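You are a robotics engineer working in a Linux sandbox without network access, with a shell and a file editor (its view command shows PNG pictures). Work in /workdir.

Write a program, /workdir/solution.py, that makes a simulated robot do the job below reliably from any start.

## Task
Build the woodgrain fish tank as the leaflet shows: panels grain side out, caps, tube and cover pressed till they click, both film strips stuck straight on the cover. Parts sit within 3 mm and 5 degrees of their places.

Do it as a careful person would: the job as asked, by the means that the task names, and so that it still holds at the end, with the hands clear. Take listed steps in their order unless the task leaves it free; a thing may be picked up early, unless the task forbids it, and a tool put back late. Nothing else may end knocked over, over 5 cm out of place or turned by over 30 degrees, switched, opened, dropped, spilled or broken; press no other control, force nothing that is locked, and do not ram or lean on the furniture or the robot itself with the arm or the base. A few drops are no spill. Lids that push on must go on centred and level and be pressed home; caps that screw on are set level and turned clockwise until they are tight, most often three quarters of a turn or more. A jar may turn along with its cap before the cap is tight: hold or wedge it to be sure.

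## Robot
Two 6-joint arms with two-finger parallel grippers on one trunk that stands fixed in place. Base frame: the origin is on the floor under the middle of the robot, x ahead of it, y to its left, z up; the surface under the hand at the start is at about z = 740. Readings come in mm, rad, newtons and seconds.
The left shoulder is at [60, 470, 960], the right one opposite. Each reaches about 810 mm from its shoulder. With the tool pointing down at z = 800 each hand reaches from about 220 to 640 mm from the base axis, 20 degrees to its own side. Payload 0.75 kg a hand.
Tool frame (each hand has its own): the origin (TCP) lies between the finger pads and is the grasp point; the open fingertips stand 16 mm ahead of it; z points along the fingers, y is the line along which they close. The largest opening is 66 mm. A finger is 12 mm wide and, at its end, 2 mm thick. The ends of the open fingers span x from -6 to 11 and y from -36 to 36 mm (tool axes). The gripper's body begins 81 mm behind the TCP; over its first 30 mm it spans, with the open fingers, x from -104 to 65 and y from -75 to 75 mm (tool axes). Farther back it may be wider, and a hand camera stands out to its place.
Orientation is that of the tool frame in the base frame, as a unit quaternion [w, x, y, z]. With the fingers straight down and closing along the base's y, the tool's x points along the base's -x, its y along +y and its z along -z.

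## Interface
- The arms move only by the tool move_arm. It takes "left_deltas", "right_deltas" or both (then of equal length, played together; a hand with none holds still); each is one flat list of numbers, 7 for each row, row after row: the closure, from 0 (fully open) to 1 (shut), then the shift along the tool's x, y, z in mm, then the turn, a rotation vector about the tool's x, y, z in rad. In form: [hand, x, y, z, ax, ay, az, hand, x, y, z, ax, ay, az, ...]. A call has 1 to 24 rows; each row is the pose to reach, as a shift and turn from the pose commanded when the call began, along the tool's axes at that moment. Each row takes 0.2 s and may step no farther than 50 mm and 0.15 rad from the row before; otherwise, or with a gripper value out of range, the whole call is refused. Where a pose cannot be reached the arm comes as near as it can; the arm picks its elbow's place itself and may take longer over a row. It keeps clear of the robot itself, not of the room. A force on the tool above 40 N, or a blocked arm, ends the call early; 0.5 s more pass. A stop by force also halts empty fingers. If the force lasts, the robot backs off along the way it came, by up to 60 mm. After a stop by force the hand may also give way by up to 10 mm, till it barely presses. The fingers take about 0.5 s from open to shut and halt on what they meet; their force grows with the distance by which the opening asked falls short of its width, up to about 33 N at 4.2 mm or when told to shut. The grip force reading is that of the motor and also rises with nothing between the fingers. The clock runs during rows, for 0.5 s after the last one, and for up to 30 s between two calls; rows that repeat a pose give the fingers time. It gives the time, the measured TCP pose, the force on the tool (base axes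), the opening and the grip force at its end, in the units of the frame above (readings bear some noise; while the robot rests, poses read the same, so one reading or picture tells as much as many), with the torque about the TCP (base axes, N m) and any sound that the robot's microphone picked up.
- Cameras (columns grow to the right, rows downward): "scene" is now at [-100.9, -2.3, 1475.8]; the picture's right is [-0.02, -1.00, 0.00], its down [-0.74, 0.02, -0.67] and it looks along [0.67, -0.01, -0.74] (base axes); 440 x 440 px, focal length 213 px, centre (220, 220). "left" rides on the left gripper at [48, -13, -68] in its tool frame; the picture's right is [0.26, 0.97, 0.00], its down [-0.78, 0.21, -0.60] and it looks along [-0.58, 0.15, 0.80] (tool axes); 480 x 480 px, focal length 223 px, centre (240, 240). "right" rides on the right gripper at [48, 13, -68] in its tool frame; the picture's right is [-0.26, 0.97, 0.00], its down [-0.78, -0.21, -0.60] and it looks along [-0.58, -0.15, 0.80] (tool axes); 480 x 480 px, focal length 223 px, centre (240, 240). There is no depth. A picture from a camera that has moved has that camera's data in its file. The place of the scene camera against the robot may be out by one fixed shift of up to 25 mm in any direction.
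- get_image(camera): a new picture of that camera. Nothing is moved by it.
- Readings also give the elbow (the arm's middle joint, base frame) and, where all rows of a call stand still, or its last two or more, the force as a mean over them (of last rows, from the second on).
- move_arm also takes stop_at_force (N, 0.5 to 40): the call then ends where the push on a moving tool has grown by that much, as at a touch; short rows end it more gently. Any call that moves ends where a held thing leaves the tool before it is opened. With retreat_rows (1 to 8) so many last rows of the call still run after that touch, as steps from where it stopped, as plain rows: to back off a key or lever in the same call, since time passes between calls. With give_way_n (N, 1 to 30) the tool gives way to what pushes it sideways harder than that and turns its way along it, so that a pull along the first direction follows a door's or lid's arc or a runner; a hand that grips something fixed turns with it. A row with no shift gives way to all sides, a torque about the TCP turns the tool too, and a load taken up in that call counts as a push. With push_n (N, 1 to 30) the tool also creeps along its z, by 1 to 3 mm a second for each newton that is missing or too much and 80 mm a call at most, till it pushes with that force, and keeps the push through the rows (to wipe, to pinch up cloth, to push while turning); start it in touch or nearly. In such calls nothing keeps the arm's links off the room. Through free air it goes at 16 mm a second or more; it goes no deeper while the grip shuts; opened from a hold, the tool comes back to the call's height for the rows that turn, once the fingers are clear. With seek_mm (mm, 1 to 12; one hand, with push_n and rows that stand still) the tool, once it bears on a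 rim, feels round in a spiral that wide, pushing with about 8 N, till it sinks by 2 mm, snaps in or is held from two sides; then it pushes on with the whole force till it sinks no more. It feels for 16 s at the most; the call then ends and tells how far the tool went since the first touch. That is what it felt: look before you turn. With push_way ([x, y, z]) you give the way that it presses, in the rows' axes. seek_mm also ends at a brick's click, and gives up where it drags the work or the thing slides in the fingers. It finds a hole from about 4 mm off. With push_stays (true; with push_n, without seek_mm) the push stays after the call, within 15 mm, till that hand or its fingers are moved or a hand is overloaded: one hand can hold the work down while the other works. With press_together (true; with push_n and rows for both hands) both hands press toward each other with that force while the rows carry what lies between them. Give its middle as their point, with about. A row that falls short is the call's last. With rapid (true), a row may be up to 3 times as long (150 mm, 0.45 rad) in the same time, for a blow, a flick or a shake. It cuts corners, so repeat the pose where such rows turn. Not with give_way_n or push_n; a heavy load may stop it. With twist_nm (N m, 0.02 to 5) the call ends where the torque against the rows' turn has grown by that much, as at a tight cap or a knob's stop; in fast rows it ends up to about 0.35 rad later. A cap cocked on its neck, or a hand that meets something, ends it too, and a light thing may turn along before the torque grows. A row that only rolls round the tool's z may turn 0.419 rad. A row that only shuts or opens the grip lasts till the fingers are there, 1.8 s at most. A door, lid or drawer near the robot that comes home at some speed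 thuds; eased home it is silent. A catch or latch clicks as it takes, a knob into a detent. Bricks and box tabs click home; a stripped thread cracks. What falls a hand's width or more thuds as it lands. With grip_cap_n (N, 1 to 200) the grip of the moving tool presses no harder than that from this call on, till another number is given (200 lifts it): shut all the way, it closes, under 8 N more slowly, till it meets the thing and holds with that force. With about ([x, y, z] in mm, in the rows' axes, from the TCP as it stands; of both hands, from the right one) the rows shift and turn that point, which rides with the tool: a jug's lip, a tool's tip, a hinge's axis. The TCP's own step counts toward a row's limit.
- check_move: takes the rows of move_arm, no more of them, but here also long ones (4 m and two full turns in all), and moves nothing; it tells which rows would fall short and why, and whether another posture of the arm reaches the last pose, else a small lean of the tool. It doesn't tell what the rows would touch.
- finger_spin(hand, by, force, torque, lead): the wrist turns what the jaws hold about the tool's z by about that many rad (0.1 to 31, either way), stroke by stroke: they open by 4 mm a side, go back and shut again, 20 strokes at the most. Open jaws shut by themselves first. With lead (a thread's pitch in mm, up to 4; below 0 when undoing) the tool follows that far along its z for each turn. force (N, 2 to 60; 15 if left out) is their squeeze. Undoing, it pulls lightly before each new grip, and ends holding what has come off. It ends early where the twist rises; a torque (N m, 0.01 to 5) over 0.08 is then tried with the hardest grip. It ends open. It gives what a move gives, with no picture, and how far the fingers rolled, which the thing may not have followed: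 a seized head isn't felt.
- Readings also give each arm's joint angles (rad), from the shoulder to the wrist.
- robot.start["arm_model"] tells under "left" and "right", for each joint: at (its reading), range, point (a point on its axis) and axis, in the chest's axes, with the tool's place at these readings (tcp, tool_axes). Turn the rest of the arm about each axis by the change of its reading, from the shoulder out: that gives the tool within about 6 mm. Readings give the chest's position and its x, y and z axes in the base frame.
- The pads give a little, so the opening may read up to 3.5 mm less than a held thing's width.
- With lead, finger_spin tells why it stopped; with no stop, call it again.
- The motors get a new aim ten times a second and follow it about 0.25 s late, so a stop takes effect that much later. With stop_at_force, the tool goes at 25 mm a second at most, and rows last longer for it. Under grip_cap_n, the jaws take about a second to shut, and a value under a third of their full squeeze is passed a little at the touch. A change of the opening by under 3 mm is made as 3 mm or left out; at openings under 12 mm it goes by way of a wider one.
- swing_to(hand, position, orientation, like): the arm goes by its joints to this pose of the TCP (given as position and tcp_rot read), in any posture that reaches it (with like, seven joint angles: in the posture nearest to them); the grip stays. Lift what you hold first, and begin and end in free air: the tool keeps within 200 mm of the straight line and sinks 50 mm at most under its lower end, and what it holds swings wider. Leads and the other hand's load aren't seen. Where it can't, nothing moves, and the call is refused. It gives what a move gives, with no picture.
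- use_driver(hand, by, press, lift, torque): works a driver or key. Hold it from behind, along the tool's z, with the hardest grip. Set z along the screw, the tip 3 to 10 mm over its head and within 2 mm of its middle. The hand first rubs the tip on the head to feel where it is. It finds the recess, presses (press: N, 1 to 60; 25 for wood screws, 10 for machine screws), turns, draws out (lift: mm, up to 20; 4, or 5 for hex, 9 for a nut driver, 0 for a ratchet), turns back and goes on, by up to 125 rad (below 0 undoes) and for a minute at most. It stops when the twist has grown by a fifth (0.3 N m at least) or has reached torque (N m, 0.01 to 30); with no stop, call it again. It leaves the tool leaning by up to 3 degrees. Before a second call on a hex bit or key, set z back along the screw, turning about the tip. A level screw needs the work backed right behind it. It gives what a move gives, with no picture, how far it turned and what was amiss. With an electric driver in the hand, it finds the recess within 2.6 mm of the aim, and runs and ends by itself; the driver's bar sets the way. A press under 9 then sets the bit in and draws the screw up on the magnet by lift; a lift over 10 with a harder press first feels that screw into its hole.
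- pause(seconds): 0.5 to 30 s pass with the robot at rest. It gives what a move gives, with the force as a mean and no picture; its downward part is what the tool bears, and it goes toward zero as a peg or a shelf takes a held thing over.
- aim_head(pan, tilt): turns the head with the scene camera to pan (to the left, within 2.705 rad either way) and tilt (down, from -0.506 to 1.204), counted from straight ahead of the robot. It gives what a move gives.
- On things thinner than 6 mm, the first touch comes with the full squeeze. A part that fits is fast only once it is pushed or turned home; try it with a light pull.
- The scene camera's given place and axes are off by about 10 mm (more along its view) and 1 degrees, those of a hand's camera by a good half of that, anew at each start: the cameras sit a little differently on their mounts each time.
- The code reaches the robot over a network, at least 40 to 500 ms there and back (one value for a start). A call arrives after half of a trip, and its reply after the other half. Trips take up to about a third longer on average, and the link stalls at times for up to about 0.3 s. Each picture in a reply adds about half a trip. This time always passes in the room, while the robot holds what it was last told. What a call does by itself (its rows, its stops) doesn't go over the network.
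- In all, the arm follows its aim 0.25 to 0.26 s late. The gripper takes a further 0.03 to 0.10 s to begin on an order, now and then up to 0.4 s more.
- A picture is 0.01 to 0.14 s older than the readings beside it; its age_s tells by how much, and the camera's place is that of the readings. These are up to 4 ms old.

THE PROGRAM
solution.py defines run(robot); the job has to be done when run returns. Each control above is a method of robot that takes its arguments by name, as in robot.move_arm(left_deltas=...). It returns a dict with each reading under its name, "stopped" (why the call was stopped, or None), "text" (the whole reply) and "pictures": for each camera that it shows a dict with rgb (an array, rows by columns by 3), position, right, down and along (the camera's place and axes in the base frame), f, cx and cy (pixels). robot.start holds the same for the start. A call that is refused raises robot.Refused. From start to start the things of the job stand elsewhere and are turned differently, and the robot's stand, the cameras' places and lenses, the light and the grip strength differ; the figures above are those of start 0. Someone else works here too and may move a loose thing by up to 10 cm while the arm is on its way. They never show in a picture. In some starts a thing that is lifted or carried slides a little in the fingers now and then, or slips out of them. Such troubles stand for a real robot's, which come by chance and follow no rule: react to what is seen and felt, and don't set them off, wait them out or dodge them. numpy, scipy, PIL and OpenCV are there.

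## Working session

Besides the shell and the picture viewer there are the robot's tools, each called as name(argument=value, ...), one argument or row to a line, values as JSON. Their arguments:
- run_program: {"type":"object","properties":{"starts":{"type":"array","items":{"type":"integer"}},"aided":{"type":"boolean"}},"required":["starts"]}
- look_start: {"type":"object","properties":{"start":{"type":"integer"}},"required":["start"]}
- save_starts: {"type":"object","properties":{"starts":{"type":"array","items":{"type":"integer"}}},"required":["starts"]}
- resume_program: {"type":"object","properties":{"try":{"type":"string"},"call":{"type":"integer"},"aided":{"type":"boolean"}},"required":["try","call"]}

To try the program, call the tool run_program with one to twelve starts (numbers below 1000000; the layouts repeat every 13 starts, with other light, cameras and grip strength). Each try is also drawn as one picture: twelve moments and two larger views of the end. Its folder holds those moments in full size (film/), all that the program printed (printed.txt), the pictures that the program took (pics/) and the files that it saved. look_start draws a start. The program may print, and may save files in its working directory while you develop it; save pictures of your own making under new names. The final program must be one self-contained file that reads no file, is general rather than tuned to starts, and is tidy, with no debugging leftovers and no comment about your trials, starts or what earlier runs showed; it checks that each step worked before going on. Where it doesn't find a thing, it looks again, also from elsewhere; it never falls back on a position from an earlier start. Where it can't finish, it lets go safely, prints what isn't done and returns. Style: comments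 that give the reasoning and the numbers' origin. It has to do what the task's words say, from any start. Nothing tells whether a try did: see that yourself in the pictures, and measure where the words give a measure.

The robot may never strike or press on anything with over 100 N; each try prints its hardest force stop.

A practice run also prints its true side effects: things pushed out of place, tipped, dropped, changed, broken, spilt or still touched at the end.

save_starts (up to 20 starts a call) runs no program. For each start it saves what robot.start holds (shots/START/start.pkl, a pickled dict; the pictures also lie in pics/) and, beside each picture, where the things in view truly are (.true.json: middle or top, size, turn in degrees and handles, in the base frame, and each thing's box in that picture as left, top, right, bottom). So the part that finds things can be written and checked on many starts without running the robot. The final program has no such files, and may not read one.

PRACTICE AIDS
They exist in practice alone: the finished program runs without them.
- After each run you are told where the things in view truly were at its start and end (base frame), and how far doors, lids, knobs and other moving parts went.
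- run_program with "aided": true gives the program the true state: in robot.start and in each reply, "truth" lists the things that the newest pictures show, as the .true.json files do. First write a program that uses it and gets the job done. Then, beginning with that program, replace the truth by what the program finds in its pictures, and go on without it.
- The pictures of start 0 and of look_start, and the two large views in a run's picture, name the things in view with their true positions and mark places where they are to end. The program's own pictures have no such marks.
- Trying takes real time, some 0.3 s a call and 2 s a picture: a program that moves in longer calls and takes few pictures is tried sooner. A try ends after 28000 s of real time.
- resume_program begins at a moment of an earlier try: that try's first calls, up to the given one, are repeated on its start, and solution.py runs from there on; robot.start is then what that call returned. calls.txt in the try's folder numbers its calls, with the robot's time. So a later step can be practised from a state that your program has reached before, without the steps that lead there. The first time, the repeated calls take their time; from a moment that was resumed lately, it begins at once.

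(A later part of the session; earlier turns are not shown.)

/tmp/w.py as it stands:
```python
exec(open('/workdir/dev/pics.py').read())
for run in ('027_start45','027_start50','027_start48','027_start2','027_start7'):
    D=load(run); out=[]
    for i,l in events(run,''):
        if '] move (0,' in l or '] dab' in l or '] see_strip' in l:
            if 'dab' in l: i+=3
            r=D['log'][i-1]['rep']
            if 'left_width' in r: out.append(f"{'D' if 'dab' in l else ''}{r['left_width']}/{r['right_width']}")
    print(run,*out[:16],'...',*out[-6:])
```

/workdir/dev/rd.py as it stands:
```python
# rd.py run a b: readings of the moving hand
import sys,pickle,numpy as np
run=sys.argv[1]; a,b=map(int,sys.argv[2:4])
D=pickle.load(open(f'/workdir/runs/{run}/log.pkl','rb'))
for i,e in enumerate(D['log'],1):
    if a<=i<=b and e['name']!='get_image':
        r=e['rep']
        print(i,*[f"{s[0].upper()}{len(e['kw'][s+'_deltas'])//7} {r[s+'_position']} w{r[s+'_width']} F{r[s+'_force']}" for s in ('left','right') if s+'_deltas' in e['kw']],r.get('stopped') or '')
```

```bash
cd /workdir && cat src/65_handle.py src/70_build.py
```

```text
# ----------------------------------------------------------------------------
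# Taking, passing and setting down
# ----------------------------------------------------------------------------

class Handler(Scout):
    def reach(self, arm, pose, speed=70.0, within=1.5, tries=3):
        """A straight move through free air, repeated while the readings show it to be off."""
        for _ in range(tries):
            require(self.rig.follow({arm: arm.line(pose)}, speed), "stopped on the way")
            if np.linalg.norm(untwist(inv(pose) @ arm.tool.pose) * [1, 1, 1, 80, 80, 80]) < within:
                break

    def clasp(self, arm, part, grasp):
        """Shuts the fingers. They centre the part and turn its faces to theirs."""
        self.rig.grip({arm: 0.0})
        if not arm.feels(grasp):
            self.rig.grip({arm: grasp.opening})
            return False
        off = untwist(shift(*-TIP) @ inv(arm.tool.pose) @ part.pose @ grasp.pose @ shift(*TIP))
        local = shift(*TIP) @ twist(off * [1, 0, 1, 0, 1, 0]) @ shift(*-TIP) @ inv(grasp.pose)
        part.put(arm.tool, local, [1.5, 0.5, 1.5, 1, 2, 1], inv(local) @ shift(*TIP))
        arm.held, arm.grasp, part.balked = part, grasp, 0
        return True

    def approach(self, part, arm, grasp):
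        """Brings the open hand over the part, looks closely, and goes down round it."""
        def way():
            require(part.found, f"the {part.name} has been moved")
            if part.hand:
                return [-part.rise * (part.pose @ grasp.pose)[:3, 2]]
            shifts = way_out(arm, part, part.pose, grasp, Room(standing(self.bench, part), 0.3))
            require(shifts, f"no room round the {part.name}")
            return shifts

        if not part.hand:
            self.make_way_for(arm)
        part.tire_of(grasp)
        for _ in range(2):
            hover = shift(*way()[-1]) @ part.pose @ grasp.pose
            self.travel_to_look(arm, arm.solve(hover), grasp.opening)
            share, _ = self.look(arm.camera).supports[part]
            if part.small and grasp.width and share < 0.8 and not part.inspected:
                self.inspect(part, arm)
                raise Trouble(f"the {part.name} needed a closer look")
            shifts = way()
            if np.linalg.norm(hover[:3, 3] - shifts[-1] - (part.pose @ grasp.pose)[:3, 3]) < 6:
                break
        self.rig.grip({arm: grasp.opening})
        for step in shifts[-2::-1]:
            self.reach(arm, shift(*step) @ part.pose @ grasp.pose)
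        self.reach(arm, part.pose @ grasp.pose)
        return shifts

    def withdraw(self, arm, shifts):
        start = arm.tool.pose
        for step in shifts:
            # Fingers that come off a dome which had spread them stop as if they had dropped it.
            if not self.rig.follow({arm: arm.line(shift(*step) @ start)}, 70):
                require(not arm.held, "stopped on the way")
                self.reach(arm, shift(*step) @ start, tries=1)

    def pick(self, part, arm, grasp):
        shifts = self.approach(part, arm, grasp)
        if part is self.bench.cover:  # its front is only 8 mm high, so the fingertips go right down on the board
            self.rig.follow({arm: arm.line(shift(z=-3) @ part.pose @ grasp.pose)}, 15, free=False)
        gripped, part.inspected = self.clasp(arm, part, grasp), False
        for other in self.bench.panels:
            if part in self.bench.panels and other.parent is self.bench.rack:
                other.doubt([2.5, 0.5, 0, 0, 1.5, 0.5])  # shutting on one panel, the fingers may shove the whole rack
        self.withdraw(arm, shifts)
        require(gripped, f"missed the {part.name}")
        self.look(arm.camera)

    def let_go(self, arm, parent, local, sigmas):
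        """Opens the hand, which leaves the part at about that pose on the parent, and takes it away upward."""
        part, arm.held = arm.held, None
        self.rig.grip({arm: arm.grasp.opening})
        part.put(parent, local, sigmas, inv(local) @ shift(*local[:3, 3]))
        self.withdraw(arm, [45 * EZ])

    def set_down(self, arm, goal, fall=0):
        part, board = arm.held, self.bench.board
        self.make_way_for(arm)
        self.travel(arm, arm.solve(shift(z=part.rise) @ goal @ inv(part.local)))
        self.look(arm.camera)
        self.reach(arm, shift(z=6) @ goal @ inv(part.local))
        self.rig.follow({arm: arm.line(shift(z=-1.5) @ goal @ inv(part.local))}, 20, free=False)
        self.let_go(arm, board, inv(board.pose) @ shift(z=-fall) @ goal, [3, 3, 0.5, 0.3, 0.3, 3])
        self.look(arm.camera)

    def put_aside(self, arm):
        """Sets a part down wherever there is room. If it has slid up the fingers, so that
        their tips stick out under it, it is let go that much higher."""
        spots = [pose for spot in free_spots(arm.held, Room(standing(self.bench))) for pose in spot]
        for fall in (0, 4, 8, 16) if spots else ():
            route = plan_route(arm.held, shift(z=fall) @ spots, [arm], False)
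            if route:
                return self.set_down(arm, route[0].goal, fall)
        raise Trouble(f"no place to set down the {arm.held.name}")

    def hand_over(self, first, second):
        giver, taker, part = first.arm, second.arm, first.arm.held
        self.make_way_for(giver)
        self.travel(giver, giver.solve(first.goal @ inv(part.local)))
        self.approach(part, taker, second.grasp)
        if self.clasp(taker, part, second.grasp):
            giver.held = None
            self.rig.grip({giver: giver.grasp.opening})
            part.unsettle(2)
        empty = giver if taker.held else taker
        self.withdraw(empty, [-part.rise * empty.tool.pose[:3, 2]])
        require(taker.held, f"the other hand missed the {part.name}")
        self.stand_aside(giver)

    def give_up_grip(self, arm):
        """Frees a hand so that it can take its part anew. One that doesn't stand goes to the other hand."""
        route = not arm.held.stands and plan_route(arm.held, sum(meeting_spots(), []), self.rig.arms, True)
        return self.hand_over(*route) if route else self.put_aside(arm)

    def slide(self, part, leg):
        """Drags a thing that is too heavy to lift by a corner."""
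        arm, board = leg.arm, self.bench.board
        shifts = self.approach(part, arm, leg.grasp)
        if not self.clasp(arm, part, leg.grasp):
            self.withdraw(arm, shifts)
            raise Trouble(f"missed the {part.name}")
        start, level = arm.tool.pose, board.pose @ flattened(inv(board.pose) @ part.pose)
        goal = shift(z=1) @ leg.goal @ inv(level) @ start
        # The drag bends the soft arm by about 2 mm.
        self.rig.follow({arm: arm.line(shift(*2 * unit((goal - start)[:2, 3])) @ goal)}, 40, free=False)
        self.let_go(arm, board, flattened(inv(board.pose) @ arm.tool.pose @ inv(start) @ level), [8, 8, 0.3, 0.1, 0.1, 5])
        self.travel_to_look(arm, self.lookout(arm, 1))
        self.look(arm.camera)

    def recover(self):
        """After a trouble: notes what has slipped out, and lifts the hands into free air."""
        for arm in self.rig.arms:
            if arm.held and not arm.feels(arm.grasp):
                part, arm.held = arm.held, None
                part.hand_to(self.bench.board)
                part.mark(False)
                self.rig.grip({arm: arm.grasp.opening})
            room, lifted = Room(standing(self.bench)), shift(z=55) @ arm.tool.pose
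            free = room.admits_arm(arm, arm.tool.angles, arm.width, 25) and (not arm.held or room.admits(arm.held.pose, arm.held.skin, 10))
            if not free and np.isfinite(arm.strain(arm.solve(lifted))):
                self.rig.follow({arm: arm.line(lifted)}, 50, free=False)
        for arm in self.rig.arms:
            if not arm.held:
                with contextlib.suppress(Trouble):
                    self.stand_aside(arm)

    def watch(self, arm, part, host, goal):
        """Brings the other hand's camera to where it best sees the part go to its goal."""
        other, focus = self.rig.other(arm), apply(part.pose, part.middle) - 15 * EZ
        limbs = Room(arm.pieces(arm.tool.angles, OPEN) + arm.pieces(arm.solve(goal @ inv(part.local)), OPEN))
        # To keep clear of itself, the robot bends a hand's way aside when the other is within about 45 mm.
        for gap in (50, 25):
            clear = (q for q in viewpoints(other, self.room(other), focus, 300) if limbs.admits_arm(other, q, OPEN, gap))
            options = list(itertools.islice(clear, 30))
            if len(options) > 8:
                break
        require(options, "no place to look from")
        self.travel_to_look(other, best_viewpoint(other, options, part, host, self.lenses[other]))
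        return other.camera


# ----------------------------------------------------------------------------
# Fitting parts into their seats
# ----------------------------------------------------------------------------

# A part's place: its pose on the host, the way in (poses against that one), the height
# under which it counts as entered, and whether it has to be pressed till it clicks.
Seat = collections.namedtuple("Seat", "host pose way entered clicks")

HOME = 4.5  # a part that is home may still look up to so high above its place
SEATED = [0.8, 0.8, 0.4, 0.3, 0.3, 0.5]  # its play there, in mm and degrees


def straight_way(first, last):
    return [shift(z=first), shift(z=last)]


def tilted_way(length, entry, lead):
    """For a part with 1 mm of play lengthwise, too little to hit: one end goes in ahead and short
    of its stop, is pushed up to that, and so leaves all the play to the other end."""
    tilt = turn(0, -lead / length)
    return [shift(0, -2.5, entry + 6 + lead / 2) @ tilt, shift(0, -2.5, entry + lead / 5) @ tilt,
            shift(0, 2, entry - lead / 6) @ tilt, shift(0, 1.5, entry - lead)]


def height(part, seat):
    """How far the part's highest end is above its place."""
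    return (apply(part.pose, part.skin) - apply(seat.host.pose @ seat.pose, part.skin))[:, 2].max()


def beside(part, seat):
    """Whether the part's foot has gone past its seat on the outside; a panel's would then be 7 mm off."""
    foot = part.skin[part.skin[:, 2] < part.skin[:, 2].min() + 1]
    return np.linalg.norm((apply(part.pose, foot) - apply(seat.host.pose @ seat.pose, foot))[:, :2], axis=1).max() > 4.5


def distance(part, seat):
    return np.linalg.norm(apply(part.pose, part.middle) - apply(seat.host.pose @ seat.pose, part.middle))


def taken(seat, parts):
    return any(part.seated and distance(part, seat) < 14 for part in parts)


class Builder(Handler):
    def stations(self):
        """Places to which the plinth can be slid, with their costs: first where it is, then the best ones.

        The arms reach it best near the robot, but from under 25 mm behind the board's middle, or over 40 mm
        aside, it leaves no room at the film's ends. Turned a little, it offers one of them its far side."""
        bench, plinth = self.bench, self.bench.plinth
        room, rim = Room(standing(bench, plinth)), plinth.skin[plinth.skin[:, 2] > 7]
        best, weights = bench.board.pose @ shift(32, -12), np.array([1, 0.6, 0, 0, 0, 120]) / 15
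        yield np.linalg.norm(untwist(inv(best) @ plinth.pose) * weights) - 1.5, plinth.pose
        grid = np.array(list(itertools.product(range(-16, 65, 8), range(-60, 85, 12), [0], [0], [0], np.arange(-12, 13, 4) * DEG)))
        costs = np.linalg.norm(grid * weights, axis=1)
        for k in costs.argsort():
            way = untwist(inv(plinth.pose) @ best @ twist(grid[k]))
            if all(room.admits(plinth.pose @ twist(way * share), rim, 5 * share) for share in np.linspace(1, 0.2, 9)):
                yield costs[k], best @ twist(grid[k])

    def best_station(self, efforts):
        """The one, if any, where these efforts are least, even if a slide ends 5 mm and 2 degrees off."""
        bench, plinth = self.bench, self.bench.plinth

        def total_at(station, most):
            saved, total = bench.save(), 0
            plinth.local = inv(plinth.parent.pose) @ station
            try:
                for total in itertools.accumulate(efforts(), np.hypot):
                    if total >= most:
                        break
            except Trouble:
                total = most
            bench.restore(saved)
            return min(total, most)

        best, least = None, np.inf
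        for index, (cost, station) in enumerate(self.stations()):
            if cost + 1.5 >= least:  # the efforts hardly ever come to less
                break
            if total_at(station, least - cost) < least - cost:
                misses = np.array([[x, y, 0, 0, 0, 0.4 * DEG * x * y] for x in (-1, 1) for y in (-1, 1)]) * (5 if index else 2)
                cost += np.mean([total_at(station @ twist(miss), 10) for miss in misses])
                best, least = (station, cost) if cost < least else (best, least)
        return best

    def shift_plinth(self, goal):
        """It trails behind the corner by which it is dragged, so each pull takes the one that is farthest out.
        Once the tank is in, only the caps can be gripped; it swings freely round those, so the pulls are short."""
        require(goal is not None, "no hand can take it there")
        bench, plinth = self.bench, self.bench.plinth
        handles = [plinth] + [part for part in bench.panels + bench.caps if part.seated]
        for near_enough in (4, 10, 12, 12):
            way = untwist(inv(plinth.pose) @ goal)
            far = np.linalg.norm(way * [1, 1, 0, 0, 0, 120])
            if far < near_enough:
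                return
            way *= min(15 / far, 1) if bench.tank.seated else 1
            hands = [(arm, grasp._replace(pose=pose, penalty=grasp.penalty + 2 * part.small - lead / 8))
                     for arm in self.rig.arms if not arm.held for part in handles for grasp in part.grasps
                     for pose in [inv(plinth.pose) @ part.pose @ grasp.pose]
                     for lead in [np.linalg.norm((goal - plinth.pose) @ pose[:, 3])]]
            room = Room(standing(bench))
            here = Holds(plinth, hands, [plinth.pose], room)
            options = (leg for share in (1, 0.5) for leg in legs(here, Holds(plinth, hands, [plinth.pose @ twist(way * share)], room)))
            leg = next(options, None)
            require(leg, "no hand can take hold of the plinth")
            self.slide(plinth, leg)

    def goals(self, part, seat):
        pose = seat.host.pose @ seat.pose
        return [pose @ spin for spin in turned(np.eye(4), 0, 360, 15)] if part.small else [pose]

    def effort(self, part, seat):
        """The cost of the best hold that takes the part to its seat; dearer if it has to be gripped anew on the way."""
        hands, room = [(arm, grasp) for arm in self.rig.arms for grasp in part.grasps], Room(standing(self.bench, part))

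        def cost(starts, goals):
            return next((leg.cost / 2 for leg in legs(starts, goals)), np.inf)

        if part.hand or part.parent is seat.host:
            there = Holds(part, hands, self.goals(part, seat)[:1], room)
            return cost(there, there)
        here, there = Holds(part, hands, [part.pose], room), Holds(part, hands, self.goals(part, seat), room)
        return min(cost(here, there), 3 + max(cost(here, here), cost(there, there)))

    def efforts_ahead(self):
        """Plays the steps that are left through on the model."""
        loose = [part for part in self.bench.parts if not part.seated]
        for _, parts, seat in steps(self.bench):
            if not taken(seat, parts):
                part = next(part for part in parts if part in loose)
                if len(parts) > 1 or not part.found:  # then it isn't known where the part will come from
                    part.put(seat.host, seat.pose, SEATED)
                yield self.effort(part, seat)
                part.put(seat.host, seat.pose, SEATED)
                loose.remove(part)

    def best_route(self, parts, seat):
        parts = [part for part in parts if part.hand or np.isfinite(self.effort(part, seat))]
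        for regrip in (False, True):
            routes = {part: plan_route(part, self.goals(part, seat), self.rig.arms, regrip) for part in parts}
            if any(routes.values()):
                return min((option for option in routes.items() if option[1]), key=lambda option: sum(leg.cost for leg in option[1]))
        return None, None

    def advance(self, parts, seat):
        """Takes the next step that brings one of the parts toward the seat. Tells whether it is in."""
        if taken(seat, parts):
            return True
        self.take_stock(seat.host, *parts)
        loose = [part for part in parts if part.found and not part.seated]
        require(loose and seat.host.found, "a part isn't in sight")
        # A part that is in a hand or on the seat goes before its likes.
        loose = [part for part in loose if part.hand] or [part for part in loose if distance(part, seat) < 14] or loose
        if seat.clicks and distance(loose[0], seat) < 6 and not loose[0].hand and not loose[0].balked:
            return self.press_home(loose[0], seat)
        part, route = self.best_route(loose, seat)
        if not route:
            self.shift_plinth(self.best_station(lambda: [min(self.effort(part, seat) for part in loose)]))
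            part, route = self.best_route(loose, seat)
        for arm in self.rig.arms:
            if arm.held and (not route or arm.held.balked >= (1 if arm.held.stands else 2)):
                return self.give_up_grip(arm)
        require(route, "no hand can take it there")
        leg = route[0]
        if not part.hand:
            self.pick(part, leg.arm, leg.grasp)
        elif len(route) == 1:
            self.insert(leg.arm, seat._replace(pose=inv(seat.host.pose) @ leg.goal))
        elif part.stands:
            self.set_down(leg.arm, leg.goal)
        else:
            self.hand_over(*route)
        return False

    def persist(self, step, *args):
        """Repeats a step till it says that it is done, mending troubles on the way."""
        troubles = []
        for _ in range(30):
            try:
                if step(*args):
                    return
            except (Trouble, self.robot.Refused, np.linalg.LinAlgError) as trouble:
                troubles.append(str(trouble))
                self.recover()
                require(troubles.count(troubles[-1]) < 6, troubles[-1])
        raise Trouble("it gets no farther")

    def push(self, arm, force, pose=None, offsets=((0, 0),) * 3):
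        """Bears down at the present height, where the hand is or at offsets from a pose."""
        pose = arm.tool.pose if pose is None else pose
        drop = (apply(arm.tool.pose, TIP) - apply(pose, TIP))[2]
        self.rig.command({arm: [arm.pushing(shift(x, y, drop) @ pose, -force * EZ) for x, y in offsets]})

    def ease(self, arm):
        """Takes the push off, but for a trace that keeps the arm from springing back up."""
        self.push(arm, 0.15)

    def press(self, arm, most):
        """Pushes ever harder till something clicks or the fingers slip."""
        clicks, start = self.rig.clicks, arm.tool.pose
        for force in range(8, most + 1, 4):
            self.push(arm, force, start)
            if self.rig.clicks > clicks or np.linalg.norm(apply(arm.tool.pose, TIP) - apply(start, TIP)) > 3.5:
                break

    def press_home(self, part, seat):
        """Presses on top of a part that sits in its seat. By the task it clicks at 25 N
        at the latest; the joints' friction may take 10 N more."""
        hands = [(arm, grasp) for arm in self.rig.arms for grasp in part.presses]
        holds, clicks = Holds(part, hands, [part.pose], Room(standing(self.bench, part))), self.rig.clicks
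        for leg in itertools.islice(legs(holds, holds), 1):
            shifts = self.approach(part, leg.arm, leg.grasp._replace(pose=shift(z=4) @ leg.grasp.pose))
            self.rig.follow({leg.arm: leg.arm.line(part.pose @ leg.grasp.pose)}, 15, free=False)
            self.push(leg.arm, 3)
            if self.rig.clicks == clicks:
                self.press(leg.arm, 36)
            self.ease(leg.arm)
            self.bench.plinth.unsettle(1.5)
            if self.rig.clicks > clicks:
                part.seated = True
                part.put(seat.host, seat.pose, SEATED)
            self.withdraw(leg.arm, shifts)
            self.look(leg.arm.camera)
        part.balked += not part.seated
        require(part.seated, f"the {part.name} won't click")
        return True

    def rub(self, arm, seat, at_least):
        """Circles ever wider round the aim under a light push, till a part that stands on its seat's rim drops
        in. The soft arm takes up most of these circles; the part goes round by a millimetre or two."""
        angles = np.linspace(0, 2.5 * np.pi, 13)
        aim, clicks = seat.host.pose @ seat.pose @ inv(arm.held.local), self.rig.clicks
        for count in range(1, 6):
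            self.push(arm, 4, aim, 1.2 * count * np.c_[np.cos(angles), np.sin(angles)])
            self.push(arm, 6)
            if self.rig.clicks > clicks or (count >= at_least and height(arm.held, seat) < seat.entered):
                break

    def insert(self, arm, seat):
        part, rig, clicks = arm.held, self.rig, self.rig.clicks
        shallow = seat.entered < HOME  # too much so to see whether the part has entered

        def tool(offset):
            return seat.host.pose @ seat.pose @ offset @ inv(part.local)

        def clicked():
            return seat.clicks and rig.clicks > clicks

        def lower_than(limit):
            part.unsettle(1)
            self.bench.plinth.unsettle(1.5)
            self.look(camera)
            return clicked() or (height(part, seat) < limit and not beside(part, seat))

        self.make_way_for(arm)
        self.travel(arm, arm.solve(tool(shift(z=part.rise))))
        self.look(arm.camera)
        camera = self.watch(arm, part, seat.host, seat.host.pose @ seat.pose)
        self.look(camera)
        # Where it catches, it is tried again about a millimetre off the aim.
        for attempt, mm in enumerate((0, 0.3, 0.8)):
            self.reach(arm, tool(seat.way[0]), 40, tries=1)
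            self.look(arm.camera)
            self.look(camera)
            require(seat.host.found, "the work has been moved")
            require(arm.feels(arm.grasp), f"the {part.name} has slipped out")
            if not Room(standing(self.bench), 0).admits_arm(arm, arm.solve(tool(shift(z=2))), arm.width):
                part.balked += 1
                raise Trouble(f"the {part.name} has turned in the fingers")
            aside = shift(*self.bench.random.normal(0, mm, 2))
            rig.follow({arm: arm.line(*(tool(aside @ pose) for pose in seat.way[1:]))}, 15, free=False)
            if not lower_than(seat.entered) or (shallow and not clicked()):
                if seat.entered > 10:
                    continue  # rubbed, a panel, the tank or the tube would only swing round between the pads
                self.rub(arm, seat, shallow * (3 + attempt))
                if not lower_than(max(seat.entered, HOME)):
                    continue
            if seat.way[-1][2, 3] > 5:
                rig.follow({arm: arm.line(tool(shift(z=1)))}, 30, free=False)
            self.push(arm, 3)
            if seat.clicks and not clicked():
                self.press(arm, 24 if part.small else 28)  # as much as the grip bears
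            if clicked() or (lower_than(HOME) and not (shallow and seat.clicks and attempt < 2)):
                break
        else:
            part.unsettle(3)
            part.balked += 1
            raise Trouble(f"the {part.name} won't go home")
        self.ease(arm)
        part.seated = clicked() or not seat.clicks
        self.let_go(arm, seat.host, seat.pose, SEATED)
        part.seated |= clicked()
        if not part.seated:
            part.doubt([0, 0, 1.5, 2, 2, 0])
        self.bench.plinth.unsettle(1.5)
        self.look(camera)


def steps(bench):
    """The leaflet's steps 2 to 8: what is to be done, the parts that can serve, and the seat."""
    plinth, (x, y) = bench.plinth, POSTS[0]
    for name, parts, yaw, out in (("back", bench.panels[2:], 180, x), ("front", bench.panels[2:], 0, x),
                                  ("right", bench.panels[:2], 90, y), ("left", bench.panels[:2], -90, y)):
        way = tilted_way(np.ptp(parts[0].skin[:, 1]), 40, 12)
        yield f"the {name} panel", parts, Seat(plinth, turn(2, yaw * DEG) @ shift(-out, 0, FLOOR), way, 37, False)
    for name, post in zip(("back left", "back right", "front left", "front right"), POSTS):
        yield f"the {name} cap", bench.caps, Seat(plinth, shift(*post, POST_TOP), straight_way(16, 2.5), 5, True)
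    way = tilted_way(200, 40, 12)
    yield "the tank", [bench.tank], Seat(plinth, shift(z=FLOOR), [shift(z=14) @ way[0], *way], 37, False)
    yield "the hood", [bench.hood], Seat(bench.tank, shift(z=115), straight_way(12, -0.5), 2.7, False)
    yield "the tube", [bench.tube], Seat(bench.hood, shift(LAMP, 0, 20), tilted_way(136, 19, 9), 16, True)
    yield "the cover", [bench.cover], Seat(bench.hood, shift(PADS, 0, 9), straight_way(28, 0), 3, True)
```

```bash
cd /workdir && python dev/rd.py 037_start112 55 66; cat dev/ov.py | head -40; ls runs/037_start112/pics | head -40
```

```text
56 R14 [334.1, -446.2, 1063.3] w65.9 F[0.0, -0.2, -0.7] 
57 L24 [442.4, 280.8, 858.3] w65.9 F[-0.6, 0.6, -0.8] 
59 L4 [442.6, 280.6, 858.5] w16.0 F[0.1, 0.8, -0.9] 
60 L8 [441.9, 275.5, 793.9] w16.0 F[1.8, -1.7, 0.6] 
61 L4 [442.1, 275.5, 793.9] w2.7 F[0.8, -1.5, 0.5] 
62 L8 [441.5, 276.2, 855.7] w0.0 F[-1.6, 1.7, -0.7] stopped in row 8 (left hand): the held thing left the tool; the commanded pose is now the measured one
63 L4 [441.5, 276.2, 855.9] w16.0 F[-1.9, 1.1, 0.1] 
64 L24 [333.2, 444.9, 1065.8] w16.0 F[1.3, 0.5, 1.0] 
65 
# ov.py run cols size call[:name[:half]][-] ...   pictures with the fitted edges ('-' at the end: without)
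exec(open('/workdir/dev/replay.py').read())
def setstate(b,snap):
    N=[n for n in b.nodes if len(snap)==len(b.nodes) or n is not b.platform]
    for n,(par,loc,q,found) in zip(N,snap):
        n.parent=None if par is None else N[par]; n.local=loc; n.found=found
        if q is not None: n.joints=q; n.weights=n.basis(q)
if __name__=="__main__":
  os.system("rm -f /workdir/v/a.png")
  D=load(sys.argv[1]); b,rig,head=make(D['start']); ims=[]; size=int(sys.argv[3])
  for a in sys.argv[4:]:
    plain=a.endswith('-'); i,*z=a.rstrip('-').split(':'); e=D['log'][int(i)-1]; (k,p),=e['rep']['pictures'].items()
    v=View(p,head if k=='scene' else getattr(rig,k).camera); setstate(b,e['after'] if 'after' in e else next(l['after'] for l in D['log'][int(i)::-1] if 'after' in l))
    B=[f for a_ in rig.arms for f in a_.fingers]+b.bodies(); crop=None; w=v.size
    if z:
        w=2*int(z[-1])
        if len(z)==3: u=[int(z[0]),int(z[1])]
        else:
            X=getattr(rig,z[0]).tool.pose[:3,3] if z[0] in SIDE else [apply(q.pose,q.middle) for q in b.parts if (q.hand if z[0]=='held' else z[0] in q.name)][0]
            u=v.pixels(apply(inv(v.camera.pose),X)); u=u if k=='scene' else v.size-1-u
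        crop=(*u,w)
    ims.append(overlay(b,v,p['rgb'],[] if plain else B,size/w,crop,flip=k!='scene',text=f'{i} {k[0]}')[:size,:size])
  sheet(ims,int(sys.argv[2]))
000_left.json
000_left.png
000_right.json
000_right.png
000_scene.json
000_scene.png
004_scene.json
004_scene.png
007_left.json
007_left.png
010_right.json
010_right.png
012_left.json
012_left.png
015_left.json
015_left.png
017_left.json
017_left.png
020_left.json
020_left.png
022_left.json
022_left.png
026_right.json
026_right.png
029_right.json
029_right.png
031_right.json
031_right.png
034_right.json
034_right.png
036_right.json
036_right.png
042_left.json
042_left.png
054_left.json
054_left.png
059_right.json
059_right.png
071_right.json
071_right.png
```

View /workdir/runs/037_start112/film.png

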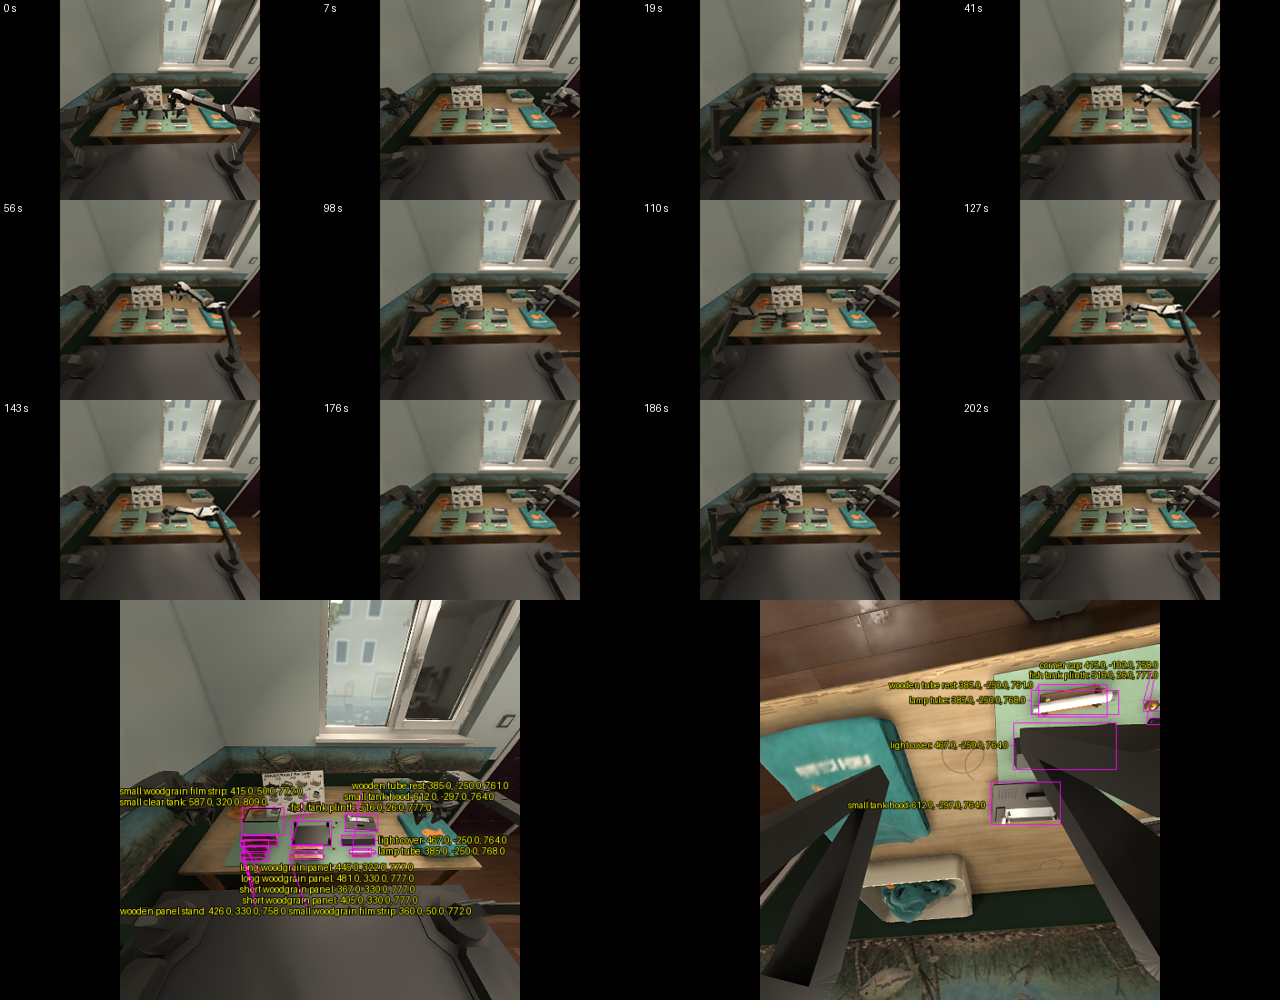

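```bash
cd /workdir && cat src/45_bench.py src/50_find.py
```

```text
# ----------------------------------------------------------------------------
# The kit: how each part can lie and be gripped, and where it belongs.
# ----------------------------------------------------------------------------

# The tool's pose on the part, the width gripped, the opening to come with, and a penalty.
Grasp = collections.namedtuple("Grasp", "pose width opening penalty")

TILTS = np.arange(-60, 61, 7.5) * DEG
# The corners of a fingertip, and the middle of the pad behind it.
TIP_CORNERS, TIP = np.array([[-0.4, 0, 13.5], [9.9, 0, 13.5]]), np.array([4.6, 0, 8])
PALMS = skin(palm_shape("left") + palm_shape("right"), 8)


def pinches(point, closing, width, play, penalty=0.0, down=-EZ):
    """Grasps at every tilt about the closing line and with the hand either way round.
    The pads lie over the point, and the fingertips reach just as far down as it."""
    grasps = []
    for sign, tilt in itertools.product((1, -1), TILTS):
        pose = np.eye(4)
        pose[:3, :3] = np.column_stack([np.cross(sign * closing, down), sign * closing, down])
        pose = pose @ turn(1, tilt)
        reach = ((TIP_CORNERS - TIP) @ pose[:3, :3].T @ down).max()
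        pose[:3, 3] = point - reach * down - pose[:3, :3] @ TIP
        grasps.append(Grasp(pose, width, min(width + 2 * play, OPEN), penalty + 0.6 * tilt ** 2))
    return grasps


def turned(rest, first, last, step=5):
    return [turn(2, yaw * DEG) @ rest for yaw in range(first, last, step)]


ANY_WAY, EITHER_END = turned(np.eye(4), 0, 360), turned(np.eye(4), -90, 90)


class Part(Node):
    """A loose thing. `rests` are the poses in which it can lie on a flat top; lifted by `rise`,
    it is clear of its holder or seat, and an empty hand is clear of it. `presses` are the ways
    to bear on its top. One that doesn't stand would fall over or roll if it were set down."""

    def __init__(self, world, name, pieces, rests, grasps=(), presses=(), rise=45.0, stands=True):
        super().__init__(world, name, world.board, pieces=pieces)
        self.rests, self.presses, self.rise, self.stands = rests, presses, rise, stands
        # A hand that leans far over would touch the part with its palm or its camera.
        body = Room([(piece, np.eye(4)) for piece in pieces])
        self.grasps = [grasp for grasp in grasps if body.admits(grasp.pose, PALMS, 5)]
        corners = np.vstack([piece.points for piece in pieces])
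        self.middle, self.radius = (corners.min(0) + corners.max(0)) / 2, np.linalg.norm(np.ptp(corners, axis=0)) / 2
        self.small, self.skin = self.radius < 50, skin(pieces, max(self.radius / 25, 3))
        self.found = self.sought = self.inspected = self.seated = False
        self.balked = 0  # how often it wouldn't go home since it was last gripped

    @property
    def group(self):
        """The part and all that is built on it."""
        return [part for part in self.world.parts if part.rides_on(self)]

    def mark(self, found):
        for part in self.group:
            part.found, part.sought = found, False

    def tire_of(self, used):
        """Makes a grasp and its likes dearer, so that a second try doesn't fail as the first did."""
        self.grasps, self.presses = (
            [g._replace(penalty=g.penalty + (np.abs((g.pose - used.pose) * [60, 60, 60, 1]).max() < 10)) for g in grasps]
            for grasps in (self.grasps, self.presses))

    def unsettle(self, mm):
        """It may have slid by about so much: between the pads, or on what it stands on."""
        if self.hand:
            self.doubt(mm * np.array([1, 0.1, 1, 0.2, 2, 0.2]), inv(self.local) @ shift(*TIP))
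        else:
            self.doubt(mm * np.array([1, 1, 0.1, 0.05, 0.05, 0.5]), inv(self.pose) @ shift(*self.pose[:3, 3]))


def make_panel(world, length):
    # By its faces anywhere along the top; one that lies flat, across its edges.
    places = np.arange(-90, 91, 15.0)
    places = places[np.abs(places) < length / 2 - 10]
    grasps = [g for y in places for g in pinches([0, y, 21], EX, 4, 6, (y / 60) ** 2)]
    grasps += [g for y in places[::2] for s in (-1, 1) for g in pinches([1.5 * s, y, 20], EZ, 40, 8, 3, s * EX)]
    rests = [rest for s in (-1, 1) for rest in turned(shift(z=2) @ turn(1, s * np.pi / 2) @ shift(z=-20), -90, 90)]
    name = "long panel" if length > 150 else "short panel"
    return Part(world, name, panel_shape(length), rests, grasps, rise=62, stands=False)


def make_cap(world):
    ways = [turn(2, a)[:3, 0] for a in np.arange(0, 180, 15) * DEG]
    grasps = [g for closing in ways for g in pinches([0, 0, 3.5], closing, 15, 5)]
    # Where room is short, it is taken higher up and with less play.
    grasps += [g for closing in ways for g in pinches([0, 0, 6.5], closing, 15, 3, 1.5)]
    # One that lies on its side, with its x down, is taken by its sides, so near its top that the
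    # fingertips don't stick out under it once it is upright; or else from end to end.
    for down, closing in (turn(2, roll * DEG)[:3, :2].T for roll in (0, -20, 20)):
        grasps += pinches((5.5 - 8 * abs(down[1])) * down + 10.5 * EZ, closing, 15, 3, 0.5 + abs(down[1]), down)
    grasps += pinches([5, 0, 9.6], EZ, 19, 5, 2, EX)
    rests = [np.eye(4), *turned(shift(-9, 0, 7.6) @ turn(1, np.pi / 2), 0, 360, 45)]
    # Fingertips 6 mm apart straddle the dome's top; wider apart, they would cock the cap. Their ends have to be level.
    presses = [Grasp(shift(z=12) @ pose @ shift(*-6.6 * EZ - TIP_CORNERS.mean(0)), 0, 6, (lean / 20) ** 2)
               for lean in range(-24, 25, 8) for pose in turned(turn(0, np.pi + lean * DEG), 0, 360, 20)]
    return Part(world, "cap", cap_shape(), rests, grasps, presses)


def make_tube(world):
    # Its seat is at the end of the arms' reach, so the hand may also lean round it toward the robot.
    grasps = [g for lean in (0, 15) for closing, _, up in [turn(1, -lean * DEG)[:3, :3].T] for y in range(-30, 31, 15)
              for g in pinches(y * EY - (5.5 - lean / 15) * up, closing, 15, 6, (y / 30) ** 2 + lean / 40, -up)]
    return Part(world, "tube", tube_shape(), turned(shift(z=8), -90, 90), grasps, pinches([0, 0, 6.5], EX, 0, 4.5), stands=False)


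SIGHTS = 14  # the filter keeps track of where so many past pictures were taken from


class Bench(World):
    """The green board and all that stands on or round it."""

    def __init__(self):
        super().__init__()
        self.board = Node(self, "board", pieces=board_shape())
        self.viewpoints = itertools.cycle([Node(self, "viewpoint") for _ in range(SIGHTS)])
        self.platform = Fixture(self, "platform", pieces=platform_shape())
        self.table = Fixture(self, "table", self.board, pieces=table_shape())
        self.rack = Fixture(self, "rack", self.board, shift(-68, 280), rack_shape())
        self.block = Fixture(self, "block", self.board, shift(-107.5, 0), block_shape())
        self.rest = Fixture(self, "rest", self.board, shift(-110, -300), rest_shape())

        self.plinth = Part(self, "plinth", plinth_shape(), EITHER_END, [
            g for x, y in POSTS for closing in (EX, EY)
            for g in pinches([x, y, 26] - 3 * np.sign([x, y, 0]) * closing, closing, 18, 8)])
        self.panels = [make_panel(self, length) for length in (121, 121, 201, 201)]
        self.caps = [make_cap(self) for _ in POSTS]
        self.tank = Part(self, "tank", tank_shape(), EITHER_END,
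                         [g for x in span(58.5) for g in pinches([x, 0, 94], EX, 3, 9)], rise=75)
        self.hood = Part(self, "hood", hood_shape(), ANY_WAY,
                         pinches([HANDLE, 0, 12], EX, 12, 7) + pinches([HANDLE, 0, 12], EY, 44, 8, 1.0))
        self.tube = make_tube(self)
        self.cover = Part(self, "cover", cover_shape(), ANY_WAY,
                          [g for y in range(-45, 46, 15) for g in pinches([0, y, 1.5], EX, 56, 5, (y / 30) ** 2)],
                          [g for pose in turned(np.eye(4), 0, 180, 45) for g in pinches([4, 0, 30], pose[:3, 0], 0, 4.5)])
        self.strips = [Part(self, "film strip", strip_shape(DROOP), turned(shift(z=24.5), -90, 90)) for _ in range(2)]
        self.leaflet = Part(self, "leaflet", leaflet_shape(), turned(np.eye(4), -40, 41))
        # Of things of one colour the larger comes first, as the smaller would fit into its outline.
        self.parts = [self.leaflet, self.plinth, self.hood, self.cover, self.tank,
                      *self.panels[::-1], *self.strips, self.tube, *self.caps]

        # What lies in a holder is first expected there; the panels lean 5 degrees in their slots.
        homes = [(panel, self.rack, shift(x, 0, 8) @ turn(1, -5 * DEG), [1, 2, 0.3, 0.1, 2, 0.3])
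                 for panel, x in zip(self.panels, RACK_SLOTS)]
        homes += [(strip, self.block, shift(x, 0, 24.5), [1, 1, 0.5, 0.1, 0.1, 0.5])
                  for strip, x in zip(self.strips, span(27.5))]
        homes += [(self.tube, self.rest, shift(z=19), [1, 2, 0.5, 0.1, 0, 0.3])]
        for part, holder, local, sigmas in homes:
            part.put(holder, local, sigmas)
            part.found = True

    def bodies(self):
        return [self.board] + [part for part in self.parts if part.found]

    def floor(self, x, y):
        """The height of the broad top or post, if any, on which a small thing would come to lie."""
        height, plinth_tops = ground(x, y), [(self.plinth, which) for which in (0, 1, 7, 13, 19)]
        for body, which in ((self.rack, 0), (self.block, 0), *plinth_tops, (self.hood, 1)):
            if body.found:
                slab, frame = body.pieces[which], inv(self.board.pose) @ body.pose
                low, high = slab.points.min(0), slab.points.max(0)
                places = apply(inv(frame), np.stack([x, y, height], -1))
                over = ((places > low) & (places < high))[..., :2].all(-1)
                height = np.where(over, height + high[2] - places[..., 2], height)
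        return height


def ground(x, y):
    """The height of the board, or of the table beside it."""
    return np.where((np.abs(x) < BOARD[0]) & (np.abs(y) < BOARD[1]), 0.0, TABLE)


# ----------------------------------------------------------------------------
# Finding things anew, by colour. This gives a pose to a few millimetres, near
# enough for the edges to take over.
# ----------------------------------------------------------------------------

CAST = 0.4  # how far a camera's colour cast may shift a hue


def likeness(tones, colour, slack=0.0):
    """From 0 to 1. Shade and glare change a surface's brightness by a factor of about 1.6."""
    miss = tones - TONES[colour]
    return np.exp(-0.5 * ((miss[..., 0] / 0.5) ** 2 + (miss[..., 1:] ** 2).sum(-1) / (SPREADS[colour] + slack) ** 2))


def find_board(bench, view):
    """The board is the green rectangle of its size on the table (z = 740 by the task)."""
    cell, height = 5.0, 740 - TABLE
    x, y = np.meshgrid(np.arange(100, 900, cell), np.arange(-750, 750, cell), indexing="ij")
    size = np.rint(2 * BOARD / cell).astype(int)

    def within(values, more):
        return ndimage.uniform_filter(values, size + more) * np.prod(size + more)

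    options = []
    for yaw in np.arange(-15, 16, 1.5) * DEG:
        frame = shift(500, 0, height) @ turn(2, yaw) @ shift(-500)
        tones = tone(view.colours(view.pixels(apply(inv(view.camera.pose) @ frame, np.stack([x, y, 0 * x], -1)))))
        green = likeness(tones, COLOUR["board"], CAST) - likeness(tones, COLOUR["table"], CAST)
        # The rim counts most: the middle is covered with things, and the table shows all round.
        score = 2 * within(green, 0) - 0.8 * within(green, -12) - within(green, 10)
        best = np.unravel_index(score.argmax(), score.shape)
        options.append((score[best], frame @ shift(x[best], y[best])))
    bench.board.put(None, max(options, key=lambda option: option[0])[1], [30, 30, 4, 0.2, 0.2, 2])


class Sight:
    """A view kept for later, pinned to the board, with what the known things should show in it."""

    STEP = 2

    def __init__(self, bench, view):
        self.view = copy.copy(view)
        self.view.camera = next(bench.viewpoints)
        self.view.camera.put(view.camera, np.eye(4), np.zeros(6))
        self.view.camera.hand_to(bench.board)
        self.view.hands = [(piece, inv(view.camera.pose) @ body.pose)
                           for body in bench.solids() if body.hand for piece in body.pieces]
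        self.grid = np.stack(np.meshgrid(*[np.arange(0.0, view.size, self.STEP)] * 2), -1)
        self.predict(bench)
        tones = tone(view.colours(self.grid))
        plain = np.isfinite(self.depth) & np.isin(self.colour, [COLOUR["board"], COLOUR["table"]])
        self.tones = tones - np.median((tones - TONES[self.colour])[plain], 0)

    def predict(self, bench):
        self.depth, self.colour = np.full(self.grid.shape[:2], np.inf), np.zeros(self.grid.shape[:2], int)
        self.draw(self.view.hands)
        for body in bench.solids():
            if not body.hand:
                self.add(body)

    def add(self, body):
        self.draw([(piece, inv(self.view.camera.pose) @ body.pose) for piece in body.pieces])

    def draw(self, placed):
        depth, colour = (a.reshape(self.depth.shape) for a in cast(self.view, placed, self.grid.reshape(-1, 2)))
        self.depth, self.colour = np.minimum(depth, self.depth), np.where(depth < self.depth, colour, self.colour)

    def votes(self, colours):
        """Per pixel: 1 for one of these colours that no known thing accounts for, -0.5 for any other."""
        match = np.max([likeness(self.tones, colour) for colour in colours], 0)
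        known = np.maximum(likeness(self.tones, self.colour), likeness(self.tones, COLOUR["table"]))
        return np.where(match > 0.08, match > 2 * known, -0.5)

    def gather(self, votes, points, radius):
        """The votes for points (in the board's frame) on a thing of that radius. Hidden points
        get none, and a thing that would be under 24 pixels across gets fewer."""
        points = apply(inv(self.view.camera.local), points)
        pixels, depth = self.view.pixels(points), np.maximum(points[..., 2], 1)
        u, v = np.moveaxis(np.clip(np.rint(pixels / self.STEP), 0, len(votes) - 1).astype(int), -1, 0)
        weight = np.minimum(radius * self.view.f / depth / 12, 1) ** 3
        return votes[v, u] * weight * (self.view.inside(pixels) & (self.depth[v, u] > depth - 6))


def settle(part, pose):
    """A large thing that reaches over the board's edge tips till it lies as low as it can."""
    if part.small:
        return pose
    x, y, z = apply(pose, part.skin).T
    levers = np.stack([np.ones_like(x), y - pose[1, 3], pose[0, 3] - x], 1)
    rise, about_x, about_y = linprog([1, 0, 0], -levers, z - ground(x, y), bounds=[span(-TABLE), span(0.15), span(0.15)]).x
    return shift(*pose[:3, 3]) @ twist([0, 0, rise, about_x, about_y, 0]) @ shift(*-pose[:3, 3]) @ pose


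def likely_poses(part, sights):
    """The poses at rest in which the part's surface gathers most votes from all sights:
    for each of the best few places, a list of the ways in which it may lie there."""
    cell = float(np.clip(part.radius / 30, 3, 10))
    x, y = np.meshgrid(np.arange(-190, 430, cell), np.arange(-600, 520, cell), indexing="ij")
    shown = {body: [piece for piece in body.pieces if not piece.glass] for body in part.group}
    colours = {colour for pieces in shown.values() for piece in pieces for colour in piece.colours} - {COLOUR["unknown"]}
    votes = [sight.votes(colours) for sight in sights]
    points = np.vstack([apply(inv(part.pose) @ body.pose, skin(pieces, max(part.radius / 12, 3)))
                        for body, pieces in shown.items()])
    floor = ground(x, y)
    if part.small:
        # Its outline is blurred into what lies round it, so only its core counts.
        floor, points = part.world.floor(x, y), part.middle + 0.65 * (points - part.middle)

    @functools.lru_cache(None)
    def layer(level):
        places = np.stack([x, y, floor + level * cell], -1)
        return sum(sight.gather(vote, places, part.radius) for sight, vote in zip(sights, votes)).astype(np.float32)

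    rim = int(1.5 * part.radius / cell) + 2
    totals = np.zeros((len(part.rests), *np.add(x.shape, 2 * rim)), np.float32)
    for rest, total in zip(part.rests, totals):
        for i, j, level in np.rint(apply(rest, points) / cell).astype(int):
            total[rim - i:rim - i + x.shape[0], rim - j:rim - j + x.shape[1]] += layer(level)
    totals = totals[:, rim:-rim, rim:-rim] / len(points)
    best = totals.max(0)
    for _ in range(4):
        near = np.hypot(x - x.flat[best.argmax()], y - y.flat[best.argmax()]) < 10 + part.radius / 2
        places, scores = np.stack([x[near], y[near], floor[near]], 1), totals[:, near]
        poses = []
        for k in np.argsort(-scores.max(1)):
            pose = shift(*places[scores[k].argmax()]) @ part.rests[k]
            if scores[k].max() > scores.max() - 0.6 and all(np.trace(pose[:3, :3].T @ other[:3, :3]) < 2.6 for other in poses):
                poses.append(pose)
        yield [settle(part, pose) for pose in poses[:9]]
        best[near] = -np.inf


def tally(supports):
    """The share of found edge points among several supports, and their number."""
    shares, counts = np.array([(0, 0), *supports], float).T
    return shares @ counts / max(counts.sum(), 1), counts.sum()


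def try_poses(part, poses, sights):
    """Fits the part's edges from each pose and keeps the best, if the sights bear it out."""
    bench, group, results = part.world, part.group, []
    saved = bench.save()
    part.mark(True)
    sigmas = [3, 3, 0.7, 0.5, 0.5, 20] if part.small else [5, 5, 3, 2.5, 2.5, 4]
    for pose in poses:
        bench.restore(saved)
        part.put(bench.board, pose, sigmas, inv(pose) @ shift(*apply(pose, part.middle)))
        views = sorted((sight.view for sight in sights), key=lambda view: -len(bench.marks(view, group).owner))
        for view in views[:4]:
            bench.fit(view, group)
        # Only edges that fit to half a pixel tell similar poses apart; in doubt, a thing rather stands than lies.
        (close, _), (share, count) = (tally(support for view in views[:4] for support in bench.support(view, group, within).values())
                                      for within in (0.55, 1.2))
        results.append((close + 0.05 * pose[2, 2], share, count, bench.save(), views[4:]))
    _, share, count, fitted, unused = max(results, key=lambda result: result[0])
    part.mark(share > 0.72 and count > 12)
    bench.restore(fitted if part.found else saved)
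    for view in unused if part.found else ():
        bench.fit(view, group)
    return part.found


def find(part, sights):
    """Tries the part where it last was, if that is known, and then wherever its colour shows."""
    board = part.world.board
    if part is part.world.leaflet:
        # It only has to be kept clear of; its colour places it well enough for that.
        part.put(board, next(likely_poses(part, sights))[0], np.zeros(6))
        part.mark(True)
    else:
        last = [] if part.small or np.allclose(part.local, np.eye(4)) else [[inv(board.pose) @ part.pose]]
        any(try_poses(part, poses, sights) for poses in itertools.chain(last, likely_poses(part, sights)))
    for sight, body in itertools.product(sights, part.group if part.found else ()):
        sight.add(body)
```

```bash
cd /workdir && cat dev/w.py; cat dev/replay.py | head -60; cat dev/ed.py; cat dev/mk.sh
```

```text
# a dry worker in the state after a logged picture
exec(open('/workdir/dev/near.py').read().split("if __name__")[0])
def worker(run,i,now=None):
    R=Run(run); R.at(max(p for p in R.pics if p<=i),'after'); h=Worker.__new__(Worker); h.bench,h.rig,h.head,h.R=R.b,R.rig,R.head,R
    h.lenses={a:View(R.D['start']['pictures'][a.side],a.camera) for a in R.rig.arms}
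    e=next(e for e in R.D['log'][:now or i][::-1] if 'left_width' in e['rep'])
    for a in R.rig.arms:
        a.read(e['rep']); a.aim=a.tool.joints
        for p in R.b.parts:
            if p.parent is a.tool: a.held=p; a.grasp=min(p.grasps,key=lambda g:np.abs(g.pose-inv(p.local)).sum())
    for p in R.b.parts: p.seated=p is not R.b.plinth and p.rides_on(R.b.plinth)
    return h
def why(h,arm,q,opening=None):
    P,M=arm.cloud(q,opening or arm.width); W=apply(arm.pose_at(q),P); out=[]
    for nd in h.bench.solids():
        if nd.hand is not arm.tool:
            f=lambda W:np.min([(apply(inv(nd.pose),W)@pc.normals.T+pc.offsets).max(1) for pc in nd.pieces],0)
            d=f(W)-M; out.append((round(d.min(),1),nd.name,P[d.argmin()].round().astype(int).tolist()))
            if arm.held: out.append((round(f(apply(arm.pose_at(q)@arm.held.local,arm.held.skin)).min(),1),nd.name,'held'))
    return [(float(a),b,c) for a,b,c in sorted(out,key=lambda o:o[0])[:3]]
exec(open('/workdir/dev/lib.py').read())
class Stub: pass
def make(start):
    b=Bench(); r=Stub(); r.start=start; rig=Rig(r,b); head=Node(b,'scene',None,campose(start['pictures']['scene'])); head.doubt([15,15,20,1,1,1]); return b,rig,head
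def truepose(t):
    n=t['name'].split()[-1]; z=t['centre'][2] if n in('tube','strip') else t['foot_top_z'][0]
    P=shift(*t['centre'][:2],z)@turn(2,(t['yaw']+90)*DEG)
    if n=='hood' and t['tilt']: P=shift(*t['centre'])@turn(2,(t['yaw']+90)*DEG)@shift(z=-15.5)
    return P
def alltruth(D):
    T={}
    for tr in [D['start']['truth']]+[l['rep'].get('truth') or [] for l in D['log']]:
        for t in tr: T[(t['name'],round(t['centre'][0]/8),round(t['centre'][1]/8)) if 'cap' in t['name'] else t['name']]=t
    return list(T.values())
def pictures(D,rig,head):
    for i,l in enumerate(D['log']):
        if 'left_position' in l['rep']: rig.take(l['rep'])
        if l['name']=='get_image':
            (k,p),=l['rep']['pictures'].items(); arm=None if k=='scene' else getattr(rig,k)
            yield i+1,arm,View(p,arm.camera if arm else head),p
def s6(T): return untwist(T)*[1,1,1,1/DEG,1/DEG,1/DEG]
np.set_printoptions(precision=1, suppress=True, linewidth=200)
def sub(f,a,b):
    f=f if '/' in f else __import__('glob').glob(f'/workdir/src/{f}*')[0]
    s=open(f).read(); assert s.count(a)==1,(f,a,s.count(a)); open(f,'w').write(s.replace(a,b))
def between(f,a,b,new):
    """replaces from the start of a up to (not including) b; b=None: to the end"""
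    f=f if '/' in f else __import__('glob').glob(f'/workdir/src/{f}*')[0]
    s=open(f).read(); assert s.count(a)==1,(f,a,s.count(a)); i=s.index(a); j=len(s) if b is None else s.index(b,i+1); open(f,'w').write(s[:i]+new+s[j:])
#!/bin/bash
# mk.sh [experiment file]: development build; mk.sh final: the finished program
cd /workdir
if [ "$1" = final ]; then cat src/*.py > solution.py; else cat src/*.py dev/log.py "$@" > solution.py; echo 'run=spied(run)' >> solution.py; fi
python3 -c "compile(open('solution.py').read(),'solution.py','exec')" && wc -l solution.py
```

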